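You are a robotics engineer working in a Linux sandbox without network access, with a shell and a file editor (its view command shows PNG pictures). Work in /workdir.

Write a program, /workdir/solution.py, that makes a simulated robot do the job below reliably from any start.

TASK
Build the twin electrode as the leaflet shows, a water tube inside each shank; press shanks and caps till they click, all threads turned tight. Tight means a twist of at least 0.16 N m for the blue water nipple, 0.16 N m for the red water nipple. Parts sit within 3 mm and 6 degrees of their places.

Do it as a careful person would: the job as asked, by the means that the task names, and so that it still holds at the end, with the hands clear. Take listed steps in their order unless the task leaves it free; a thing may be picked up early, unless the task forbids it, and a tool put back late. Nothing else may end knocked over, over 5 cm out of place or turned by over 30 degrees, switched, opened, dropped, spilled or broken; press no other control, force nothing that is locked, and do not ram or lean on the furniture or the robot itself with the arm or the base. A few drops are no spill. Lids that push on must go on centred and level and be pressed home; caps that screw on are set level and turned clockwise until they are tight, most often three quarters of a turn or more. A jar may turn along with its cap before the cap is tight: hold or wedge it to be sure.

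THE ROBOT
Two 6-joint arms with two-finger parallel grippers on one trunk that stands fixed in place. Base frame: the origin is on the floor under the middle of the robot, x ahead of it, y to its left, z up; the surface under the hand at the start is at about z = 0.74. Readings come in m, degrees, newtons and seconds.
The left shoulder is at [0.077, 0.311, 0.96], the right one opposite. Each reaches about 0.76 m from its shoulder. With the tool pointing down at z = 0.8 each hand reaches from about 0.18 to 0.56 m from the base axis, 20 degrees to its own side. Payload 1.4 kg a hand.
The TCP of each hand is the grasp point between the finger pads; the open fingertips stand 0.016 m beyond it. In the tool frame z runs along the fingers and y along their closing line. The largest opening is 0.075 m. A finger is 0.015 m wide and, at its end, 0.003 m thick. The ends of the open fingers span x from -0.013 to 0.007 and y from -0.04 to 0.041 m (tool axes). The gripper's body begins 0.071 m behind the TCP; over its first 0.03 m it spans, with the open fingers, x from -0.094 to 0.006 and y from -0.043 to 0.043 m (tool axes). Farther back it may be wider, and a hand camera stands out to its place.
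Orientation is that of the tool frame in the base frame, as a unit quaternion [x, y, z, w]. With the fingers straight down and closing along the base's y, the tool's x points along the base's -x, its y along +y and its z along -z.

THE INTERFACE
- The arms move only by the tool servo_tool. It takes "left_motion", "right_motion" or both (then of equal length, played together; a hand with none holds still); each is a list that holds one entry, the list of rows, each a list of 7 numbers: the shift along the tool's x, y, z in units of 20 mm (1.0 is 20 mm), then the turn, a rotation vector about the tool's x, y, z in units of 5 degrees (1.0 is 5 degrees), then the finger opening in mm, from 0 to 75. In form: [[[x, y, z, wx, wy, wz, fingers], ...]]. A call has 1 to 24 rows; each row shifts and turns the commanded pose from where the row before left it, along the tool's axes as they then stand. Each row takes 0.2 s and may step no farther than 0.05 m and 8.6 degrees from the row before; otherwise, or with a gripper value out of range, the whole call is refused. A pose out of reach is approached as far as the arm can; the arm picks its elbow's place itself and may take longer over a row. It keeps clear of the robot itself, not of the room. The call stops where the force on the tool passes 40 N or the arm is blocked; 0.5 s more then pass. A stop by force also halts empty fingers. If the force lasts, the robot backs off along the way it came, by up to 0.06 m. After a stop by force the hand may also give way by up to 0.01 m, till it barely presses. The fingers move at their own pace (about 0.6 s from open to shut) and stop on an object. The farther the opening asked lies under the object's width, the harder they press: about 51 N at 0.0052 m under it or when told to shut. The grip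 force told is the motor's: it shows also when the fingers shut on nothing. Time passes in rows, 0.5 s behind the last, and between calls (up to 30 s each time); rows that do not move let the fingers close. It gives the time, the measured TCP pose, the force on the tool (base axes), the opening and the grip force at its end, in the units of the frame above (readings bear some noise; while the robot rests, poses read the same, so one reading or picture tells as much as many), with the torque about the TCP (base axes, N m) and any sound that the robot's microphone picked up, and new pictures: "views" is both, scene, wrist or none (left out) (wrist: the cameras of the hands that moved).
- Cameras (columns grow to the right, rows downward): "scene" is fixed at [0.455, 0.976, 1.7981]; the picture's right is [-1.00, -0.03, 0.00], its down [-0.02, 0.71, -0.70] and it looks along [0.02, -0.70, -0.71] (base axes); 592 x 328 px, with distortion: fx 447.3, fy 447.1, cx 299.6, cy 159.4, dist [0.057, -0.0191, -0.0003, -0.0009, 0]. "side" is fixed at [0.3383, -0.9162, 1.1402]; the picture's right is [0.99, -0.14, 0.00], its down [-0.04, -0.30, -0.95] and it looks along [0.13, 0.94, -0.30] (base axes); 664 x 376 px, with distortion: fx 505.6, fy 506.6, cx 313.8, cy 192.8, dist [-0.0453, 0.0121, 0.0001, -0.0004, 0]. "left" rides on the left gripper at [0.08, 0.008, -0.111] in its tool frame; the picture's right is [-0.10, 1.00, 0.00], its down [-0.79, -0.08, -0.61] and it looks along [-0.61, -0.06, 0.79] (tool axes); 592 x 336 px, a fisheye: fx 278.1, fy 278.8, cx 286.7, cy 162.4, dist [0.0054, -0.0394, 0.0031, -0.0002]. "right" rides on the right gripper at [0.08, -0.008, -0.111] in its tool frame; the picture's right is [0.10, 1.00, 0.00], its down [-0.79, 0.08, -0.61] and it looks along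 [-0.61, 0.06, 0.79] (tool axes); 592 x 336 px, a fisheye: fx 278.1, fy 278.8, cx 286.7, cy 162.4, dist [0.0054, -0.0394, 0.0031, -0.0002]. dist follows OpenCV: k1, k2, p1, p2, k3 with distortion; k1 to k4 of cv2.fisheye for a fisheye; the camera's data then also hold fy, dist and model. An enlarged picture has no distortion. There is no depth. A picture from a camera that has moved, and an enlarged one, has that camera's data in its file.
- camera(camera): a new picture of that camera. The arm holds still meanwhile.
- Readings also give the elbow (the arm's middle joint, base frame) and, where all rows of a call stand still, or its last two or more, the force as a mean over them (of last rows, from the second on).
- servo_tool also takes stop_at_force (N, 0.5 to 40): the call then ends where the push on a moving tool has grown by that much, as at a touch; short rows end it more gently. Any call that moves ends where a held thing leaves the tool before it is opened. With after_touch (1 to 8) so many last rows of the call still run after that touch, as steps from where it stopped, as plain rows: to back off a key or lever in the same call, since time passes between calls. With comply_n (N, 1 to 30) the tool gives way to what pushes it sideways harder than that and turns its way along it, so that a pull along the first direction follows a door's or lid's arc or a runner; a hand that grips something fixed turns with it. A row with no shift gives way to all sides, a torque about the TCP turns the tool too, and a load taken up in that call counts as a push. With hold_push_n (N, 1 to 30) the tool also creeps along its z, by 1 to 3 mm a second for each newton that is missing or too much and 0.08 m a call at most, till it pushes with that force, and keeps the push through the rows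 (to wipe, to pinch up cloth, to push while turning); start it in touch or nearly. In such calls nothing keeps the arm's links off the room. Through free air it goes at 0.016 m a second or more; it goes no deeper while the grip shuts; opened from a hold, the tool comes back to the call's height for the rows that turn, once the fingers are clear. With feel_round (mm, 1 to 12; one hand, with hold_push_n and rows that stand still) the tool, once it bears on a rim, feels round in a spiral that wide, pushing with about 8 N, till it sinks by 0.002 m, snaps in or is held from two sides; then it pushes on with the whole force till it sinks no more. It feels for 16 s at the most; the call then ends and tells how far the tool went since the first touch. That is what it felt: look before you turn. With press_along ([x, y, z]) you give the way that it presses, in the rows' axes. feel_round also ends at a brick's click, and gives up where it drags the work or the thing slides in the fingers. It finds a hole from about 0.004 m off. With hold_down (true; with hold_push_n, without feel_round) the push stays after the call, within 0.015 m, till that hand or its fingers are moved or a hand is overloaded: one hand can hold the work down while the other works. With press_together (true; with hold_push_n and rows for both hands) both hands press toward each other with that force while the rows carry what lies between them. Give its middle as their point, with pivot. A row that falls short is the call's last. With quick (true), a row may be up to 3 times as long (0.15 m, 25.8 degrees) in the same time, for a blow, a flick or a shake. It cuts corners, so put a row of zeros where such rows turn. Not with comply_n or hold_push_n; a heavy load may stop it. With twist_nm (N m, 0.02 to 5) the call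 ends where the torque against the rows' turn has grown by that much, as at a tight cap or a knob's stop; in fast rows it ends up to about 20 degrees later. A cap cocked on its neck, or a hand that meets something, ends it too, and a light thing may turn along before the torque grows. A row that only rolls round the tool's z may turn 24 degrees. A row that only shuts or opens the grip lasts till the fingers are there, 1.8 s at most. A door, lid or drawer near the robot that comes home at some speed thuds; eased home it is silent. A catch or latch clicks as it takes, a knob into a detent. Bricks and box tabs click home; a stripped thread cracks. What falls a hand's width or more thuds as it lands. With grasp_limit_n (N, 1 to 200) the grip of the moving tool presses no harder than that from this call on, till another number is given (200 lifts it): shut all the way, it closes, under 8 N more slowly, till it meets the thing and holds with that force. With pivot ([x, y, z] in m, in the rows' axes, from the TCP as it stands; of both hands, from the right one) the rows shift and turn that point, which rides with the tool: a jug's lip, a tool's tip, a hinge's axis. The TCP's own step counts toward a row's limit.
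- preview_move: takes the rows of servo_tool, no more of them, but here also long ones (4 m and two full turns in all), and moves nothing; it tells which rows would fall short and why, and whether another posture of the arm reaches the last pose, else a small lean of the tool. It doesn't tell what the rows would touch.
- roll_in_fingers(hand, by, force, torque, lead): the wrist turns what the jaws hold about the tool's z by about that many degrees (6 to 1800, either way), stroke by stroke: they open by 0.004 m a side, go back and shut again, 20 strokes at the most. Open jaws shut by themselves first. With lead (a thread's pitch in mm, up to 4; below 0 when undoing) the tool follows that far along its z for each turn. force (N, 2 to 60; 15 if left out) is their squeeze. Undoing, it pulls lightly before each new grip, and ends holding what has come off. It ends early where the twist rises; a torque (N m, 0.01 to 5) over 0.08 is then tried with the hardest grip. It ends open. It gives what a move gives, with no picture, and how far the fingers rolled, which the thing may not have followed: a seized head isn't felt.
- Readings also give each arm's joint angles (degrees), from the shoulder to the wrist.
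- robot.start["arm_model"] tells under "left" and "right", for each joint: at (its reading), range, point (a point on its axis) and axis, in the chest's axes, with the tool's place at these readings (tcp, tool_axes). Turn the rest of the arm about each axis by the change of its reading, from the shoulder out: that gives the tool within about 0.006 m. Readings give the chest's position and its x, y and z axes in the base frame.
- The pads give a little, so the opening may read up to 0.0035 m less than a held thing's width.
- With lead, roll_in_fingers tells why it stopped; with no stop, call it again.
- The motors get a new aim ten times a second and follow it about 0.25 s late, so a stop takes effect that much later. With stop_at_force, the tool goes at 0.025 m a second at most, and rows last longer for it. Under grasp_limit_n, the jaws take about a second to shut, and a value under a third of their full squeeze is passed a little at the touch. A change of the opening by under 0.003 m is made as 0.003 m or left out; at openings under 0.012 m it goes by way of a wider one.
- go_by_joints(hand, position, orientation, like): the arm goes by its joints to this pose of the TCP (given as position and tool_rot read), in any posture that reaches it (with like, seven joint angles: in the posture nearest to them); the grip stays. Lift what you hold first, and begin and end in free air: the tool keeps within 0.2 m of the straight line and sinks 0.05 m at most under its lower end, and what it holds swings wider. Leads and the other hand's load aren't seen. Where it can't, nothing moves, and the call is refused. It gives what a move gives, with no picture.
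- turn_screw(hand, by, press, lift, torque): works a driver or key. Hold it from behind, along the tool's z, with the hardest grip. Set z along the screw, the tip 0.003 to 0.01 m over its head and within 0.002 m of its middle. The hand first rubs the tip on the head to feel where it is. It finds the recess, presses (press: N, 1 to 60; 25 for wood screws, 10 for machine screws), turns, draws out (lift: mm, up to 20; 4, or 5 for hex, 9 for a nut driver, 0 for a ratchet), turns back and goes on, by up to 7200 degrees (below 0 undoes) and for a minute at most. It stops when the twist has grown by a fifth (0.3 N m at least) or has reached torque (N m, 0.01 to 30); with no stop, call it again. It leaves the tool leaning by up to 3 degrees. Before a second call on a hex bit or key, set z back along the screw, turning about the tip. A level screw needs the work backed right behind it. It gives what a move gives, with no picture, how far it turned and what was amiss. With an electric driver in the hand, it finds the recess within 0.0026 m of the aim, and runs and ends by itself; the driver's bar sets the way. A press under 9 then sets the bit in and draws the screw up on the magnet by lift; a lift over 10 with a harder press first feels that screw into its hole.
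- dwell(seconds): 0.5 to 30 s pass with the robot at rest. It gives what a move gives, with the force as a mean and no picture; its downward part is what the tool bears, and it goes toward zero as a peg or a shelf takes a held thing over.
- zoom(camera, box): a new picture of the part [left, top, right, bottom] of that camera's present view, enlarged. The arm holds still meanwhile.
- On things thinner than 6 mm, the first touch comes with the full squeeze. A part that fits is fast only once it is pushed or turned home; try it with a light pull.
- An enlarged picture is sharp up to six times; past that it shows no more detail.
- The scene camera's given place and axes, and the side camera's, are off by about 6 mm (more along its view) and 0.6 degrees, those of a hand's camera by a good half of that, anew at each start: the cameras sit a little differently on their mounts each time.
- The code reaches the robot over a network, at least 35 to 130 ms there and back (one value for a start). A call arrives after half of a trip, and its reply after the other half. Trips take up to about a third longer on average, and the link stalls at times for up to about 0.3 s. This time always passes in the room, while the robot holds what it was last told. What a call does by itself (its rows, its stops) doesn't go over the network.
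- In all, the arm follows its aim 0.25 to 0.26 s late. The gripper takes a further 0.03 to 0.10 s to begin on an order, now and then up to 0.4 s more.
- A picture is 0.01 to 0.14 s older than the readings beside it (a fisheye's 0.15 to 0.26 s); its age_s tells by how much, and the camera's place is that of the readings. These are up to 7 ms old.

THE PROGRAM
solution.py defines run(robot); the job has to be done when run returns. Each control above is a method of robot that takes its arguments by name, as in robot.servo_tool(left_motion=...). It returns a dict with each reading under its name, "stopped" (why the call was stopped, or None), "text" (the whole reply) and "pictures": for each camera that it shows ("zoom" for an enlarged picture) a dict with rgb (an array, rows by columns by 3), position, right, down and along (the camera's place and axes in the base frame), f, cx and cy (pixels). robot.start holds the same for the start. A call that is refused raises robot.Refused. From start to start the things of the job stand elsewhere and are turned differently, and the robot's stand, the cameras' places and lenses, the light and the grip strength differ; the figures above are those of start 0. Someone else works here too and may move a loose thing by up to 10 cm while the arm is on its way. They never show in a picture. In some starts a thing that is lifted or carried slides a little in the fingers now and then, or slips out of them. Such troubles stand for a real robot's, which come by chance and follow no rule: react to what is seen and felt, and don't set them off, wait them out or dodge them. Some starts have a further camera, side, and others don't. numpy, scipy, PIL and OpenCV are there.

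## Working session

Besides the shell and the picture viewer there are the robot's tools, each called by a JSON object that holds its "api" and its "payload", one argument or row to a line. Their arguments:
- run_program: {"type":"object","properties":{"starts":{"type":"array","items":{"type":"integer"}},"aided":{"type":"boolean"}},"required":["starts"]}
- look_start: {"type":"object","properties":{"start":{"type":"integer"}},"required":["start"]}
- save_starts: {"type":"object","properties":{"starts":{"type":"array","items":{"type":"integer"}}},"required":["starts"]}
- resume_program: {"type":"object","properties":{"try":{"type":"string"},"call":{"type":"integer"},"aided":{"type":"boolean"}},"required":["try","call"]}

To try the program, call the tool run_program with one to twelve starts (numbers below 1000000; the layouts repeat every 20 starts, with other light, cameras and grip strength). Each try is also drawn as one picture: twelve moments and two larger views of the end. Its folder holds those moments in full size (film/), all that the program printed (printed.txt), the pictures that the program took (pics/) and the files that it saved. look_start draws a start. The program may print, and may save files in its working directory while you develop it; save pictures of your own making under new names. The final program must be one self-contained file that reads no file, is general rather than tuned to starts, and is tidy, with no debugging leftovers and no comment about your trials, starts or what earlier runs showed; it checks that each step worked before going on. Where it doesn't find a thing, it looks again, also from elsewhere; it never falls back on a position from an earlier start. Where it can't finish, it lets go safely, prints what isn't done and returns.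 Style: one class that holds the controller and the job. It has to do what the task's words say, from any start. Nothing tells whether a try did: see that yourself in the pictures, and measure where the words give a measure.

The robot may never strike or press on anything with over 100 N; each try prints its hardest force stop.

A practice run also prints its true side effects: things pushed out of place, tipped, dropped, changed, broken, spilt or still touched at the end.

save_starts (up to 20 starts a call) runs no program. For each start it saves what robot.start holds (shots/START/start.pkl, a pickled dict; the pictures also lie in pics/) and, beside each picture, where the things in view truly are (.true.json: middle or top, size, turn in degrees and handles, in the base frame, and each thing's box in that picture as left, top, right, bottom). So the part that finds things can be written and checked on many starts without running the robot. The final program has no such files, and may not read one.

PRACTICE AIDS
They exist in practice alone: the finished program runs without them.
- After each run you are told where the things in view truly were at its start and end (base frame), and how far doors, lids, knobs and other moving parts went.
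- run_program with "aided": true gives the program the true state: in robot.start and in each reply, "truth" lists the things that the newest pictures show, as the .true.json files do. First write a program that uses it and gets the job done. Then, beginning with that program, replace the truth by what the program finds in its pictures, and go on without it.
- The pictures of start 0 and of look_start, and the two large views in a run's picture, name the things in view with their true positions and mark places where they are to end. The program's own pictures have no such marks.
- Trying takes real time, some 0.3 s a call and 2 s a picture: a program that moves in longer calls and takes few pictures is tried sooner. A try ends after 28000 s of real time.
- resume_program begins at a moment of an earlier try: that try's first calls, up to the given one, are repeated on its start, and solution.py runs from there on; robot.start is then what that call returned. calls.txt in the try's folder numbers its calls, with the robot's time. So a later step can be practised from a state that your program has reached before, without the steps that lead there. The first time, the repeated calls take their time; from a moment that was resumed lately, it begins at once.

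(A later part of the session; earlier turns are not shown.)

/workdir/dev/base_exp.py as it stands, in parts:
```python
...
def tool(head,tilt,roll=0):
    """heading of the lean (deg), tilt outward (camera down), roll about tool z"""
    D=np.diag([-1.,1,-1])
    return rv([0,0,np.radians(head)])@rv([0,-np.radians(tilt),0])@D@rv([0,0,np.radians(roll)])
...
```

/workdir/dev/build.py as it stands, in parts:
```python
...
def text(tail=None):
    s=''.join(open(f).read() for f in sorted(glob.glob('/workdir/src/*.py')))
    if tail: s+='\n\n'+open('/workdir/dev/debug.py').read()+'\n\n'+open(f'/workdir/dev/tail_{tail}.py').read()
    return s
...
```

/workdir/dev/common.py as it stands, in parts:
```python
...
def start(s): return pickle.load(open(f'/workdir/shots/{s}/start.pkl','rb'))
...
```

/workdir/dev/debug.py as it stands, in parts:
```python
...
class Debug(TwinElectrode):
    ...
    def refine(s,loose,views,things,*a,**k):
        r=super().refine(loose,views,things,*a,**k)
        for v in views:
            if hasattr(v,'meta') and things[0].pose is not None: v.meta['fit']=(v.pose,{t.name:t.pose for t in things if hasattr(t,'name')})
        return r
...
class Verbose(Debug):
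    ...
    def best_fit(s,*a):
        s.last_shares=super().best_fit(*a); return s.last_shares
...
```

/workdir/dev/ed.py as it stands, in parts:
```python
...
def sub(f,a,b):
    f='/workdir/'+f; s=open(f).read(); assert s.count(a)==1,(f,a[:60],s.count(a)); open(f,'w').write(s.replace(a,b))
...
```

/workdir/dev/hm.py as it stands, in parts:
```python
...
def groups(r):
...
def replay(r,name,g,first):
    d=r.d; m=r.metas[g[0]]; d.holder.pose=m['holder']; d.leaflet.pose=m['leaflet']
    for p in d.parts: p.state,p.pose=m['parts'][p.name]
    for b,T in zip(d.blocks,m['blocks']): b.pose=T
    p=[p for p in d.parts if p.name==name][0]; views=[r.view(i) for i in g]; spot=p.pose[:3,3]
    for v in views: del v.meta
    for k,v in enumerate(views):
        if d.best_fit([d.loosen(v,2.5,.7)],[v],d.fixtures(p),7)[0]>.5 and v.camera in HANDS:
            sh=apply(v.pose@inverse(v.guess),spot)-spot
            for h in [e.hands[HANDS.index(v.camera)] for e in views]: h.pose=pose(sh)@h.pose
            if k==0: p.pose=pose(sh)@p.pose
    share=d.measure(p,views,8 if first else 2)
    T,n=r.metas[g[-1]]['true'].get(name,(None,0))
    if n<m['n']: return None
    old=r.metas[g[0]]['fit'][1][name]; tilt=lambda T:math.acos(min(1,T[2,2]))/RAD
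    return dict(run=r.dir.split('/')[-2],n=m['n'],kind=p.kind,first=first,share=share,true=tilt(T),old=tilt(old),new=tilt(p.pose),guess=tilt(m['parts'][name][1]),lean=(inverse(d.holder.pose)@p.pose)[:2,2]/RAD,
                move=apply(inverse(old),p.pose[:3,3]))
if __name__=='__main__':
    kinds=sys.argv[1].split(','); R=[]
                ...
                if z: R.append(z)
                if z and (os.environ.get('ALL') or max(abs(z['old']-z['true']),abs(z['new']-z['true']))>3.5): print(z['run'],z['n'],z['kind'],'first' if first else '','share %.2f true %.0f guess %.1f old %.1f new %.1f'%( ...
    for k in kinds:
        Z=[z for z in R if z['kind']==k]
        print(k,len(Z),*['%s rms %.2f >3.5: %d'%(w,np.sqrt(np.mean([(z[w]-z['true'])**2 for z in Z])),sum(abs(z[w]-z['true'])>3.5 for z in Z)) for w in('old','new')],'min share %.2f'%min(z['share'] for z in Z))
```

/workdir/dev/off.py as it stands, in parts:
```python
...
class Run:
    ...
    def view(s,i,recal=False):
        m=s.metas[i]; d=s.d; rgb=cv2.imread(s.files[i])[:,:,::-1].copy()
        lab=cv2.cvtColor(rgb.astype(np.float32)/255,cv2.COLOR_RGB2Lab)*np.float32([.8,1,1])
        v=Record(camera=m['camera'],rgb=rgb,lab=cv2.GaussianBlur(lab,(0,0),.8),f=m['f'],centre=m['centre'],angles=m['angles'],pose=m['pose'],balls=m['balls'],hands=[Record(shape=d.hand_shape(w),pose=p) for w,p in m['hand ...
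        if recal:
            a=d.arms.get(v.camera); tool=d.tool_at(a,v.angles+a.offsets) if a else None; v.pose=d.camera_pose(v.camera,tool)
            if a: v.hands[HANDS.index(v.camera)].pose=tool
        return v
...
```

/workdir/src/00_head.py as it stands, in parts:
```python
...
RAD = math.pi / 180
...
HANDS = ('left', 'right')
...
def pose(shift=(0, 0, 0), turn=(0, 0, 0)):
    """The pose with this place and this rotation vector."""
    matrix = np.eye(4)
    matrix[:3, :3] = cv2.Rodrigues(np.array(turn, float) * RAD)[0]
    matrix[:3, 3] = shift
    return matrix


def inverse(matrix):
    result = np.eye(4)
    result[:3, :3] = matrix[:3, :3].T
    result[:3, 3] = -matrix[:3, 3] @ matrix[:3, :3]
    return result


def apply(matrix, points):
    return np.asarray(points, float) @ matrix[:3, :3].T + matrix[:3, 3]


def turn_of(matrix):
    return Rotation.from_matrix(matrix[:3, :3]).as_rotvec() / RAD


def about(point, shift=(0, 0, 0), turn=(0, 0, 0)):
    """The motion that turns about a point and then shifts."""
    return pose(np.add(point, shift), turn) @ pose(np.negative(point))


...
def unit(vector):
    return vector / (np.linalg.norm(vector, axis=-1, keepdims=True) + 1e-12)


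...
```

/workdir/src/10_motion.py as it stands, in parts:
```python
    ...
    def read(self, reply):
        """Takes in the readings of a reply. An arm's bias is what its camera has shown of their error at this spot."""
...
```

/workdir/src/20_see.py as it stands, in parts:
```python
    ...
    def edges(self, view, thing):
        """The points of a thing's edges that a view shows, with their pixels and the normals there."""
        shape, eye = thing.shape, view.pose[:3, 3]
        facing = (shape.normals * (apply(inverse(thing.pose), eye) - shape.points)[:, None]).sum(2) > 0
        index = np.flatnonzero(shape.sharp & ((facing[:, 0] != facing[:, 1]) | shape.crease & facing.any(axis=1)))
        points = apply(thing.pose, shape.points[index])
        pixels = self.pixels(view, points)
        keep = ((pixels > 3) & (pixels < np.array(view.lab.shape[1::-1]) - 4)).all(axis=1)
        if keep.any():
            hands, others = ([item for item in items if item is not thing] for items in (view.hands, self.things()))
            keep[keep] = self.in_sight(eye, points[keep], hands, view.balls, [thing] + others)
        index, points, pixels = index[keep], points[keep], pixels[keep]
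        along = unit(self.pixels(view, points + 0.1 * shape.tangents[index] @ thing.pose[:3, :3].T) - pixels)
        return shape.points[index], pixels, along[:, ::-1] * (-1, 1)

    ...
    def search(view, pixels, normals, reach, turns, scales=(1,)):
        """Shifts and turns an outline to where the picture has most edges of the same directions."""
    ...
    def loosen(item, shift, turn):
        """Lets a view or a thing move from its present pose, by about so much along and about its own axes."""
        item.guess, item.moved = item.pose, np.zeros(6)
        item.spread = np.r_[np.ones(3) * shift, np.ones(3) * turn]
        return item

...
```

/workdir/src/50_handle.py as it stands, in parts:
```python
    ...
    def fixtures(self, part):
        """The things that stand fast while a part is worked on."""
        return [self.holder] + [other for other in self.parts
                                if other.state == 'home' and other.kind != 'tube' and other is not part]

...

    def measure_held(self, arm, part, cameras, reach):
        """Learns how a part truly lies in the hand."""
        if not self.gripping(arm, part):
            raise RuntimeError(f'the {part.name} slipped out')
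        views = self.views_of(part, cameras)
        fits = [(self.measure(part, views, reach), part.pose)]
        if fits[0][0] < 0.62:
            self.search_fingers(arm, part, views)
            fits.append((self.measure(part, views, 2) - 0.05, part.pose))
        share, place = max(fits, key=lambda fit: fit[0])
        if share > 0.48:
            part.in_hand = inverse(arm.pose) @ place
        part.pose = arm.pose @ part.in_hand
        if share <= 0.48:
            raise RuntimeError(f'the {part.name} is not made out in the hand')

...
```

```bash
cd /workdir/dev; cat ed.py; cat > e.py <<'E'
from ed import *
sub('20_see','''        """The points of a thing's edges that a view shows, with their pixels and the normals there."""
        shape, eye = thing.shape, view.pose[:3, 3]
        facing = (shape.normals * (apply(inverse(thing.pose), eye) - shape.points)[:, None]).sum(2) > 0
        index = np.flatnonzero(shape.sharp & ((facing[:, 0] != facing[:, 1]) | shape.crease & facing.any(axis=1)))
''','''        """The points of a thing's edges that a view shows, with their pixels and the normals there.

        Inner edges of a face that is seen edge-on are left out, since they would be taken for the outline.
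        """
        shape, eye = thing.shape, view.pose[:3, 3]
        facing = (shape.normals * unit(apply(inverse(thing.pose), eye) - shape.points)[:, None]).sum(2)
        index = np.flatnonzero(shape.sharp & ((facing.prod(axis=1) < 0) | shape.crease & (facing.min(axis=1) > 0.25)))
''')
E
python3 e.py; export OMP_NUM_THREADS=1; time python3 hm.py cap $(cd ../runs; ls -d 028_*)
```

```text
import re
def sub(f,a,b):
    f='/workdir/'+f; s=open(f).read(); assert s.count(a)==1,(f,a[:60],s.count(a)); open(f,'w').write(s.replace(a,b))
def method(f,name,new):
    """replace a whole method (with its decorator)"""
    f='/workdir/'+f; s=open(f).read(); m=re.search(r'(    @staticmethod\n)?    def %s\(.*?(?=\n    (def |@|# ---)|\Z)'%name,s,re.S); assert m,name
    open(f,'w').write(s[:m.start()]+(new.strip('\n')+'\n' if new.strip() else '')+s[m.end()+(0 if new.strip() else 1):]+('\n' if m.end()==len(s) else ''))
028_start100 789 cap  share 0.85 true 8 guess 0.1 old 0.5 new 0.5 [-0.4, 0.3] [0.0, -0.0, 0.0]
028_start100 793 cap  share 0.85 true 9 guess 0.2 old 0.4 new 0.5 [-0.3, -0.4] [0.0, -0.0, 0.0]
028_start101 886 cap first share 0.74 true 1 guess 0.2 old 7.8 new 7.9 [-6.1, 4.9] [0.0, 0.1, -0.0]
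028_start101 894 cap  share 0.70 true 9 guess 0.4 old 1.2 new 1.3 [-1.2, 0.4] [0.0, 0.0, 0.0]
028_start101 899 cap  share 0.72 true 10 guess 0.2 old 0.6 new 0.6 [-0.5, -0.4] [-0.0, -0.0, -0.0]
028_start106 804 cap first share 0.74 true 2 guess 0.1 old 9.3 new 9.3 [-8.3, 4.1] [0.0, 0.0, 0.0]
028_start106 811 cap  share 0.72 true 11 guess 0.1 old 1.3 new 1.3 [-1.3, 0.3] [0.0, 0.0, -0.0]
028_start106 814 cap  share 0.78 true 12 guess 0.1 old 4.1 new 4.1 [-3.4, 2.3] [0.0, 0.0, 0.0]
028_start108 775 cap first share 0.76 true 2 guess 0.2 old 8.5 new 8.5 [-5.9, 6.0] [0.0, 0.0, 0.0]
028_start108 783 cap  share 0.76 true 10 guess 0.2 old 0.7 new 0.7 [-0.5, 0.5] [0.0, 0.0, 0.0]
028_start108 787 cap  share 0.72 true 11 guess 0.3 old 0.8 new 0.8 [-0.8, -0.2] [0.0, 0.0, 0.0]
028_start112 765 cap first share 0.90 true 1 guess 0.7 old 8.6 new 8.6 [-5.5, 6.5] [0.0, 0.0, 0.0]
028_start112 773 cap  share 0.85 true 9 guess 0.3 old 1.1 new 1.0 [-1.0, 0.1] [-0.0, 0.0, -0.0]
028_start112 777 cap  share 0.86 true 10 guess 0.2 old 0.3 new 0.3 [-0.2, -0.3] [-0.0, -0.0, 0.0]
cap 84 old rms 3.53 >3.5: 14 new rms 3.52 >3.5: 14 min share 0.70Traceback (most recent call last):
  File "/workdir/dev/e.py", line 2, in <module>
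    sub('20_see','''        """The points of a thing's edges that a view shows, with their pixels and the normals there."""
    ~~~^^^^^^^^^^^^^^^^^^^^^^^^^^^^^^^^^^^^^^^^^^^^^^^^^^^^^^^^^^^^^^^^^^^^^^^^^^^^^^^^^^^^^^^^^^^^^^^^^^^^^^^^^^^^^^^^^^^^
            shape, eye = thing.shape, view.pose[:3, 3]
            ^^^^^^^^^^^^^^^^^^^^^^^^^^^^^^^^^^^^^^^^^^
    ...<8 lines>...
            index = np.flatnonzero(shape.sharp & ((facing.prod(axis=1) < 0) | shape.crease & (facing.min(axis=1) > 0.25)))
            ^^^^^^^^^^^^^^^^^^^^^^^^^^^^^^^^^^^^^^^^^^^^^^^^^^^^^^^^^^^^^^^^^^^^^^^^^^^^^^^^^^^^^^^^^^^^^^^^^^^^^^^^^^^^^^
    ''')
    ^^^^
  File "/workdir/dev/ed.py", line 3, in sub
    f='/workdir/'+f; s=open(f).read(); assert s.count(a)==1,(f,a[:60],s.count(a)); open(f,'w').write(s.replace(a,b))
                       ~~~~^^^
FileNotFoundError: [Errno 2] No such file or directory: '/workdir/20_see'

real	1m30.335s
user	1m29.951s
sys	0m0.669s
```

```bash
cd /workdir/dev; cat > ed.py <<'E'
import re,os
def path(f): return '/workdir/'+f if os.path.exists('/workdir/'+f) else '/workdir/src/'+f+'.py'
def sub(f,a,b):
    f=path(f); s=open(f).read(); assert s.count(a)==1,(f,a[:60],s.count(a)); open(f,'w').write(s.replace(a,b))
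def method(f,name,new):
    """replace a whole method (with its decorator)"""
    f=path(f); s=open(f).read(); m=re.search(r'(    @staticmethod\n)?    def %s\(.*?(?=\n    (def |@|# ---)|\Z)'%name,s,re.S); assert m,name
    open(f,'w').write(s[:m.start()]+(new.strip('\n')+'\n' if new.strip() else '')+s[m.end()+(0 if new.strip() else 1):]+('\n' if m.end()==len(s) else ''))
E
cp -r ../src ../src_028; mv ../src_028 /workdir/dev/src_028; python3 e.py && export OMP_NUM_THREADS=1 && (python3 hm.py cap $(cd ../runs; ls -d 028_*) > /tmp/a.txt & python3 hm.py cap $(cd ../runs; ls -d 027_*) > /tmp/b.txt; wait; cat /tmp/a.txt /tmp/b.txt)
```

```text
028_start100 789 cap  share 0.88 true 8 guess 0.1 old 0.5 new 1.5 [1.5, 0.1] [-0.6, -0.1, 0.2]
028_start100 793 cap  share 0.85 true 9 guess 0.2 old 0.4 new 1.3 [1.1, -0.6] [-0.5, 0.1, 0.1]
028_start101 886 cap first share 0.85 true 1 guess 0.2 old 7.8 new 1.8 [1.6, 0.9] [-2.0, -0.2, 0.9]
028_start101 894 cap  share 0.83 true 9 guess 0.4 old 1.2 new 2.2 [2.1, -0.6] [-0.8, -0.3, 0.2]
028_start101 899 cap  share 0.79 true 10 guess 0.2 old 0.6 new 4.9 [4.3, -2.3] [-1.4, 0.0, 0.5]
028_start106 804 cap first share 0.82 true 2 guess 0.1 old 9.3 new 0.9 [0.7, -0.6] [-2.8, -0.5, 1.0]
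028_start106 811 cap  share 0.78 true 11 guess 0.1 old 1.3 new 1.0 [0.9, -0.3] [-0.6, -0.2, 0.2]
028_start106 814 cap  share 0.76 true 12 guess 0.1 old 4.1 new 1.5 [1.3, 0.6] [-0.8, -0.2, -0.1]
028_start108 775 cap first share 0.82 true 2 guess 0.2 old 8.5 new 0.6 [0.6, -0.0] [-2.1, 0.2, 1.0]
028_start108 783 cap  share 0.82 true 10 guess 0.2 old 0.7 new 5.7 [4.9, -3.0] [-1.7, 0.2, 0.6]
028_start108 787 cap  share 0.78 true 11 guess 0.3 old 0.8 new 2.0 [1.7, -1.1] [-0.7, 0.0, 0.2]
028_start112 765 cap first share 0.92 true 1 guess 0.7 old 8.6 new 4.4 [0.9, 4.3] [-0.4, -0.7, 0.4]
028_start112 773 cap  share 0.88 true 9 guess 0.3 old 1.1 new 1.3 [0.4, -1.2] [-0.5, 0.2, -0.0]
028_start112 777 cap  share 0.85 true 10 guess 0.2 old 0.3 new 1.6 [1.4, -0.7] [-0.4, -0.3, 0.1]
cap 84 old rms 3.53 >3.5: 14 new rms 2.82 >3.5: 10 min share 0.72
027_start44 1012 cap first share 0.94 true 1 guess 0.5 old 8.5 new 0.4 [0.0, -0.4] [-1.3, 0.3, 1.0]
027_start44 1019 cap  share 0.76 true 9 guess 0.2 old 3.1 new 1.2 [0.4, 1.1] [0.2, 0.5, 0.0]
027_start44 1024 cap  share 1.00 true 10 guess 0.1 old 3.2 new 9.1 [4.8, -7.7] [-1.7, -0.8, 0.9]
027_start57 821 cap first share 0.95 true 1 guess 0.3 old 8.6 new 5.0 [-0.8, 4.9] [-1.2, -0.2, 0.3]
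027_start57 828 cap  share 0.94 true 8 guess 0.3 old 1.5 new 4.0 [3.4, -2.1] [-1.4, -0.2, 0.5]
027_start57 831 cap  share 0.87 true 9 guess 0.1 old 1.0 new 7.7 [7.1, -2.8] [-2.2, -0.7, 0.7]
027_start57 928 cap first share 0.80 true 1 guess 0.1 old 8.9 new 1.0 [0.9, 0.5] [-0.6, -0.3, 1.2]
027_start57 934 cap  share 0.91 true 10 guess 0.3 old 0.9 new 8.3 [5.2, 6.5] [-0.4, 0.4, 7.2]
027_start57 940 cap  share 0.70 true 11 guess 0.1 old 2.9 new 3.0 [-2.8, 0.8] [-1.7, -0.1, 0.2]
027_start62 965 cap first share 0.83 true 1 guess 0.3 old 4.5 new 1.7 [-1.1, -1.3] [3.4, 1.1, 1.3]
027_start70 992 cap first share 0.81 true 27 guess 0.4 old 0.1 new 0.8 [-0.1, 0.8] [0.2, -0.0, -0.0]
027_start70 997 cap  share 0.67 true 27 guess 0.0 old 2.2 new 0.1 [0.1, 0.0] [-1.3, -0.0, -0.2]
027_start70 1003 cap  share 0.69 true 29 guess 0.0 old 1.2 new 1.5 [-0.9, -1.2] [-0.1, 0.0, 0.2]
027_start73 921 cap first share 0.86 true 5 guess 0.5 old 0.3 new 3.2 [2.3, -2.1] [-0.7, -0.0, 0.2]
027_start73 927 cap  share 0.87 true 5 guess 0.2 old 0.5 new 3.7 [2.3, -2.9] [-1.0, -0.0, 0.3]
cap 66 old rms 6.44 >3.5: 15 new rms 6.01 >3.5: 7 min share 0.54
```

```bash
cd /workdir/dev; cat > hm2.py <<'E'
from hm import *
def prep(r,name,g):
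    d=r.d; m=r.metas[g[0]]; d.holder.pose=m['holder']; d.leaflet.pose=m['leaflet']
    for p in d.parts: p.state,p.pose=m['parts'][p.name]
    for b,T in zip(d.blocks,m['blocks']): b.pose=T
    p=[p for p in d.parts if p.name==name][0]; views=[r.view(i) for i in g]; spot=p.pose[:3,3]
    for v in views: del v.meta
    for k,v in enumerate(views):
        if d.best_fit([d.loosen(v,2.5,.7)],[v],d.fixtures(p),7)[0]>.5 and v.camera in HANDS:
            sh=apply(v.pose@inverse(v.guess),spot)-spot
            for h in [e.hands[HANDS.index(v.camera)] for e in views]: h.pose=pose(sh)@h.pose
            if k==0: p.pose=pose(sh)@p.pose
    return p,views
if __name__=='__main__':
  for arg in sys.argv[1:]:
    run,ns=arg.split(':'); ns=[int(n) for n in ns.split(',')]; r=Run(run); d=r.d
    for name,g in groups(r):
        n=r.metas[g[0]]['n']
        if n in ns:
            p,views=prep(r,name,g); T0=p.pose; tool=views[0].hands[HANDS.index(views[0].camera)].pose
            T=r.metas[g[-1]]['true'][name][0]; out=[]
            for lean in range(-32,33,8):
                p.pose=about(apply(T0,p.shape.centre),turn=tool[:3,1]*lean)@T0
                sh=d.refine([d.loosen(p,2,(4,4,.01))],views,[p],(10,6,4,3,2,1.5,1.5))[:,0]
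                out.append('%3.0f:%s'%(turn_of(p.pose@inverse(T0))@tool[:3,1],'/'.join('%.0f'%(100*s) for s in sh)))
            print(run,n,'true %.0f'%(math.acos(min(1,T[2,2]))/RAD),[len(d.edges(v,p)[0]) for v in views],' '.join(out),flush=True)
E
export OMP_NUM_THREADS=1; time python3 hm2.py 028_start100:783,789,793,969,973 028_start101:886,894,899 028_start106:804,811,814 028_start108:775,783,787 028_start112:765,773,777 027_start44:1012,1019,1024 027_start57:821,828,831,928,934,940 027_start70:992,997,1003 027_start73:921,927
```

```text
028_start100 783 true 3 [68, 38] -30:70/34 -19:97/62 -14:97/68  -0:100/95   1:100/95   2:100/99   4:100/97  10:58/87  29:62/74
028_start100 789 true 8 [65, 37] -27:59/62 -25:52/60 -11:94/64  -7:97/64   6:83/94   8:81/99   9:81/100  16:70/87  34:55/78
028_start100 793 true 9 [67, 37] -26:64/59 -25:57/61  -9:84/60  -7:94/65   7:84/98   8:87/99   9:84/98  12:87/97  32:52/82
028_start100 969 true 1 [78, 24] -27:82/55 -23:84/75 -20:83/58  -0:100/93   1:100/86  10:100/60  13:100/69  20:58/70  30:53/77
028_start100 973 true 2 [80, 20] -27:86/44 -23:83/51 -15:78/59  -2:97/92  -1:100/85   9:94/69  10:96/67  25:57/73  35:65/76
028_start101 886 true 1 [74, 69] -30:72/43 -18:100/55 -16:100/53  -5:97/65   1:74/90   2:75/87   5:82/90  26:62/62  37:63/72
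028_start101 894 true 9 [79, 29] -29:68/30 -26:68/32  -8:100/44  -7:95/41   8:87/84   9:87/86  10:90/88  11:77/89  37:69/70
028_start101 899 true 10 [80, 27] -34:69/24 -21:58/54  -9:100/51  -7:97/51   9:79/86  10:83/80  11:82/88  13:87/92  34:64/88
028_start106 804 true 2 [79, 34] -32:67/30 -19:95/43 -16:95/47  -5:62/74   1:57/95   2:62/95   8:54/87  30:53/87  32:64/76
028_start106 811 true 11 [79, 69] -34:59/24 -23:65/36 -10:89/40  -8:95/40   1:93/51  10:52/95  12:55/96  14:65/91  36:51/79
028_start106 814 true 12 [78, 67] -31:63/37 -19:68/40  -8:100/45  -7:95/47   1:95/48  12:70/93  12:77/92  14:69/96  37:55/86
028_start108 775 true 2 [80, 26] -31:62/48 -19:89/54 -13:95/59  -8:95/62  -5:93/63   2:77/92   4:73/91  28:61/82  34:66/76
028_start108 783 true 10 [79, 22] -27:88/40 -23:84/48 -14:99/36  -8:92/45   8:95/100  10:98/99  11:100/97  13:100/97  36:59/100
028_start108 787 true 11 [80, 47] -34:59/37 -22:81/39 -11:97/58  -9:95/62  10:98/88  11:95/91  12:95/91  12:98/92  33:54/82
028_start112 765 true 1 [68, 67] -32:63/43 -15:100/71 -12:100/66 -10:100/60  -2:81/97   1:63/92  17:55/58  27:52/78  32:52/75
028_start112 773 true 9 [68, 30] -31:53/26 -24:40/55 -10:69/64  -7:67/68   6:90/96   8:90/95   9:90/96  11:93/94  34:57/93
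028_start112 777 true 10 [65, 29] -33:41/51 -23:37/57 -11:90/61  -6:90/70   5:74/74   9:75/94  10:71/91  16:63/88  36:59/90
027_start44 1012 true 1 [68, 59] -30:82/48 -24:83/51 -11:93/60  -9:97/58   1:80/73   4:81/73   6:66/70  15:51/64  29:54/71
027_start44 1019 true 9 [65, 57] -28:73/38 -23:72/37 -10:94/66  -7:87/52  -1:99/51   9:94/98  10:93/96  19:55/79  32:57/75
027_start44 1024 true 10 [63, 59] -27:69/41 -23:74/39 -12:91/67  -7:90/61   9:97/100  10:97/100  10:97/100  11:97/100  31:60/76
027_start57 821 true 1 [72, 71] -30:64/57 -15:92/62 -12:92/74  -7:91/90  -4:86/96  -1:79/94   5:72/80  18:52/61  32:65/69
027_start57 828 true 8 [70, 70] -27:41/59 -20:48/65 -10:71/67 -10:94/66   8:61/95   8:56/96   9:53/96  10:54/95  32:55/73
027_start57 831 true 9 [71, 69] -25:66/55 -22:63/60 -10:86/67  -9:92/68  10:79/99  10:78/99  11:81/98  11:81/98  33:64/74
027_start57 928 true 1 [79, 30] -31:65/31 -20:72/44 -12:95/48 -10:92/41  -5:70/38   4:75/40   5:66/42  28:58/39  33:60/30
027_start57 934 true 10 [79, 31] -30:76/32 -22:74/35 -12:83/44  -9:84/55   1:85/46   6:86/45  11:79/44  13:81/55  33:62/84
027_start57 940 true 11 [80, 32] -31:84/27 -19:82/37 -10:97/46  -7:100/46  -3:91/52   6:87/35   9:94/43  21:70/44  32:68/88
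027_start70 992 true 27 [87, 33] -32:91/39 -26:85/43 -16:95/47  -5:92/55  -1:93/68   9:90/83  12:93/80  27:92/97  29:87/99
027_start70 997 true 27 [87, 30] -33:80/39 -27:88/43 -15:87/40  -8:93/51  -2:90/51  11:90/55  26:81/90  27:86/86  28:89/94
027_start70 1003 true 29 [85, 29] -32:85/37 -25:86/43 -14:95/36 -10:97/42   2:81/53  10:85/56  23:77/73  28:95/94  30:99/91
027_start73 921 true 5 [78, 64] -30:42/38 -24:54/51 -14:63/48  -6:50/36   1:54/39   9:39/51  18:42/41  30:45/54  33:48/40
027_start73 927 true 5 [82, 71] -33:58/35 -23:55/40 -10:82/63  -6:80/71   4:82/93   5:85/93   5:85/90  22:44/75  38:55/78
real	0m23.285s
user	0m23.086s
sys	0m0.284s
```

```bash
cd /workdir/dev; cat > e.py <<'E'
from ed import *
sub('50_handle','''    def measure_held(self, arm, part, cameras, reach):''','''    def search_lean(self, arm, part, views):
        """Tries how far a stubby part may have swung between the fingers. Only a view from their side shows that."""
        start, centre, across = part.pose, apply(part.pose, part.shape.centre), arm.pose[:3, 1]
        weights = 0.3 + np.abs([unit(view.pose[:3, 3] - centre) @ across for view in views])
        best, found = 0.8, start
        for lean in range(-32, 33, 8) if weights.max() > 0.8 else ():
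            part.pose = about(centre, turn=across * lean) @ start
            shares = self.refine([self.loosen(part, 2, (4, 4, part.spin))], views, [part], (10, 6, 4, 3, 2, 1.5))[:, 0]
            merit = np.average(shares, weights=weights) - np.linalg.norm(turn_of(part.pose @ inverse(start))) / 300
            best, found = (merit, part.pose) if merit > best else (best, found)
        part.pose = found

    def measure_held(self, arm, part, cameras, reach):''')
sub('dev/hm.py','''    T,n=r.metas''','''    if os.environ.get('LEAN'): d.search_lean(Record(pose=views[0].hands[HANDS.index(views[0].camera)].pose),p,views)
    T,n=r.metas''')
E
python3 e.py && export OMP_NUM_THREADS=1 LEAN=1 && (python3 hm.py cap $(cd ../runs; ls -d 028_*) > /tmp/a.txt & python3 hm.py cap $(cd ../runs; ls -d 027_*) > /tmp/b.txt; wait; cat /tmp/a.txt /tmp/b.txt)
```

```text
028_start100 789 cap  share 0.88 true 8 guess 0.1 old 0.5 new 8.1 [7.5, -3.0] [-2.3, 0.0, 0.7]
028_start100 793 cap  share 0.85 true 9 guess 0.2 old 0.4 new 9.8 [8.7, -4.5] [-2.6, 0.1, 0.8]
028_start101 886 cap first share 0.85 true 1 guess 0.2 old 7.8 new 2.1 [2.0, 0.6] [-2.2, -0.0, 0.9]
028_start101 894 cap  share 0.83 true 9 guess 0.4 old 1.2 new 9.7 [7.9, -5.4] [-2.2, 0.0, 0.8]
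028_start101 899 cap  share 0.79 true 10 guess 0.2 old 0.6 new 12.3 [10.4, -6.4] [-3.0, -0.1, 1.1]
028_start105 836 cap first share 0.96 true 1 guess 0.4 old 2.2 new 5.1 [2.4, -4.4] [-0.5, -0.6, 0.1]
028_start106 804 cap first share 0.82 true 2 guess 0.1 old 9.3 new 1.6 [0.7, -1.4] [-2.9, -0.5, 1.1]
028_start106 811 cap  share 0.78 true 11 guess 0.1 old 1.3 new 13.5 [11.4, -7.1] [-3.6, 0.0, 1.1]
028_start106 814 cap  share 0.76 true 12 guess 0.1 old 4.1 new 11.7 [10.4, -5.2] [-3.7, -0.5, 1.1]
028_start108 775 cap first share 0.82 true 2 guess 0.2 old 8.5 new 2.1 [2.0, -0.6] [-2.4, 0.1, 1.0]
028_start108 783 cap  share 0.82 true 10 guess 0.2 old 0.7 new 10.8 [9.0, -5.9] [-2.7, 0.2, 0.8]
028_start108 787 cap  share 0.78 true 11 guess 0.3 old 0.8 new 11.7 [9.1, -7.2] [-2.9, 0.3, 1.0]
028_start111 924 cap  share 0.88 true 0 guess 0.2 old 0.5 new 4.0 [1.0, 3.8] [-0.6, 0.2, 0.1]
028_start112 765 cap first share 0.92 true 1 guess 0.7 old 8.6 new 6.9 [2.4, 6.5] [-0.2, -1.5, 0.4]
028_start112 773 cap  share 0.88 true 9 guess 0.3 old 1.1 new 9.3 [6.1, -7.0] [-2.2, 0.4, 0.6]
028_start112 777 cap  share 0.85 true 10 guess 0.2 old 0.3 new 10.9 [8.8, -6.4] [-2.6, -0.4, 0.8]
028_start119 867 cap first share 0.92 true 1 guess 0.4 old 1.5 new 6.5 [3.6, 5.4] [-0.7, 0.2, 0.0]
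cap 84 old rms 3.53 >3.5: 14 new rms 1.41 >3.5: 4 min share 0.72
027_start44 1012 cap first share 0.94 true 1 guess 0.5 old 8.5 new 0.7 [0.0, -0.7] [-1.4, 0.5, 1.0]
027_start44 1019 cap  share 0.76 true 9 guess 0.2 old 3.1 new 9.3 [7.3, -5.8] [-2.1, 1.4, 1.3]
027_start44 1024 cap  share 1.00 true 10 guess 0.1 old 3.2 new 9.7 [4.6, -8.4] [-1.8, -0.5, 0.9]
027_start57 821 cap first share 0.95 true 1 guess 0.3 old 8.6 new 6.9 [-0.7, 6.8] [-1.1, -0.9, 0.2]
027_start57 828 cap  share 0.94 true 8 guess 0.3 old 1.5 new 8.2 [6.9, -4.3] [-2.2, 0.4, 0.7]
027_start57 831 cap  share 0.87 true 9 guess 0.1 old 1.0 new 9.6 [8.8, -3.7] [-2.6, -0.3, 0.8]
027_start57 928 cap first share 0.80 true 1 guess 0.1 old 8.9 new 1.1 [0.8, 0.8] [-0.5, -0.4, 1.2]
027_start57 934 cap  share 0.91 true 10 guess 0.3 old 0.9 new 9.9 [6.1, 7.8] [-0.6, 0.4, 7.2]
027_start57 940 cap  share 0.70 true 11 guess 0.1 old 2.9 new 3.0 [-2.8, 0.8] [-1.7, -0.1, 0.2]
027_start62 965 cap first share 0.83 true 1 guess 0.3 old 4.5 new 1.7 [-1.1, -1.3] [3.4, 1.1, 1.3]
027_start70 992 cap first share 0.81 true 27 guess 0.4 old 0.1 new 27.6 [8.6, -25.1] [-5.9, 0.4, 1.3]
027_start70 997 cap  share 0.67 true 27 guess 0.0 old 2.2 new 27.9 [10.2, -24.8] [-6.4, -0.1, 1.8]
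027_start70 1003 cap  share 0.69 true 29 guess 0.0 old 1.2 new 28.6 [10.1, -25.5] [-6.0, -0.3, 1.7]
027_start73 921 cap first share 0.86 true 5 guess 0.5 old 0.3 new 4.5 [3.7, -2.5] [-1.0, -0.0, 0.1]
027_start73 927 cap  share 0.87 true 5 guess 0.2 old 0.5 new 4.5 [2.7, -3.6] [-1.1, -0.1, 0.3]
cap 66 old rms 6.44 >3.5: 15 new rms 1.48 >3.5: 2 min share 0.54
```

```bash
cd /workdir/dev; cat > e.py <<'E'
from ed import *
sub('50_handle','''        part.pose = found

    def measure_held''','''        part.pose = about(centre, turn=np.cross(across, found[:3, 2]) * (found[:3, 2] @ across) / RAD) @ found

    def measure_held''')
sub('dev/hm.py',"if os.environ.get('LEAN'): d.","new0=math.acos(min(1,p.pose[2,2]))/RAD\n    if os.environ.get('LEAN'): d.")
sub('dev/hm.py',"old=tilt(old),","old=tilt(old),new0=new0,")
sub('dev/hm.py',"('old','new')","('old','new0','new')")
E
python3 e.py && export OMP_NUM_THREADS=1 LEAN=1 && (python3 hm.py "cap,dust cap,sleeve,nipple" $(cd ../runs; ls -d 028_*) > /tmp/a.txt & python3 hm.py "cap,dust cap,sleeve,nipple" $(cd ../runs; ls -d 027_*) > /tmp/b.txt; wait; cat /tmp/a.txt /tmp/b.txt | grep -v ' cap  \| cap first' ; grep -h 'dust cap' /tmp/a.txt /tmp/b.txt)
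```

```text
cap 84 old rms 3.53 >3.5: 14 new0 rms 2.82 >3.5: 10 new rms 1.13 >3.5: 2 min share 0.72
dust cap 72 old rms 0.72 >3.5: 0 new0 rms 1.35 >3.5: 1 new rms 1.25 >3.5: 1 min share 0.74
sleeve 72 old rms 0.59 >3.5: 0 new0 rms 0.68 >3.5: 0 new rms 0.54 >3.5: 0 min share 0.82
nipple 72 old rms 0.52 >3.5: 0 new0 rms 0.55 >3.5: 0 new rms 0.87 >3.5: 0 min share 0.87
cap 66 old rms 6.44 >3.5: 15 new0 rms 6.01 >3.5: 7 new rms 1.25 >3.5: 2 min share 0.54
dust cap 72 old rms 0.97 >3.5: 1 new0 rms 0.99 >3.5: 0 new rms 0.91 >3.5: 1 min share 0.80
sleeve 66 old rms 0.64 >3.5: 0 new0 rms 0.67 >3.5: 0 new rms 0.65 >3.5: 0 min share 0.78
nipple 75 old rms 0.46 >3.5: 0 new0 rms 0.49 >3.5: 0 new rms 0.70 >3.5: 0 min share 0.83
028_start105 449 dust cap  share 0.97 true 0 guess 0.2 old 0.4 new 3.8 [2.7, -2.7] [-0.3, 0.0, 0.2]
dust cap 72 old rms 0.72 >3.5: 0 new0 rms 1.35 >3.5: 1 new rms 1.25 >3.5: 1 min share 0.74
027_start55 470 dust cap first share 0.95 true 0 guess 0.2 old 0.6 new 3.5 [3.5, -0.4] [0.3, -0.1, 0.1]
027_start66 452 dust cap first share 0.85 true 1 guess 0.3 old 5.8 new 0.8 [0.7, -0.5] [0.2, 0.7, 0.8]
dust cap 72 old rms 0.97 >3.5: 1 new0 rms 0.99 >3.5: 0 new rms 0.91 >3.5: 1 min share 0.80
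```

```bash
cd /workdir/dev; cat > e.py <<'E'
from ed import *
sub('50_handle','''        share, place = max(fits, key=lambda fit: fit[0])
        if share > 0.48:
            part.in_hand = inverse(arm.pose) @ place
''','''        share, part.pose = max(fits, key=lambda fit: fit[0])
        if share > 0.48:
            if 'cap' in part.kind:
                self.search_lean(arm, part, views)
            part.in_hand = inverse(arm.pose) @ part.pose
''')
E
python3 e.py; SIZE=450 python3 pv.py 028_start119 867 873 881 882; cp t.png t2.png;  SIZE=450 python3 pv.py 028_start111 738 742 750 790; python3 -c "
import cv2,numpy as np
cv2.imwrite('t.png',np.vstack([cv2.imread('t2.png'),cv2.imread('t.png')]))"
```

```text
(no output)
```

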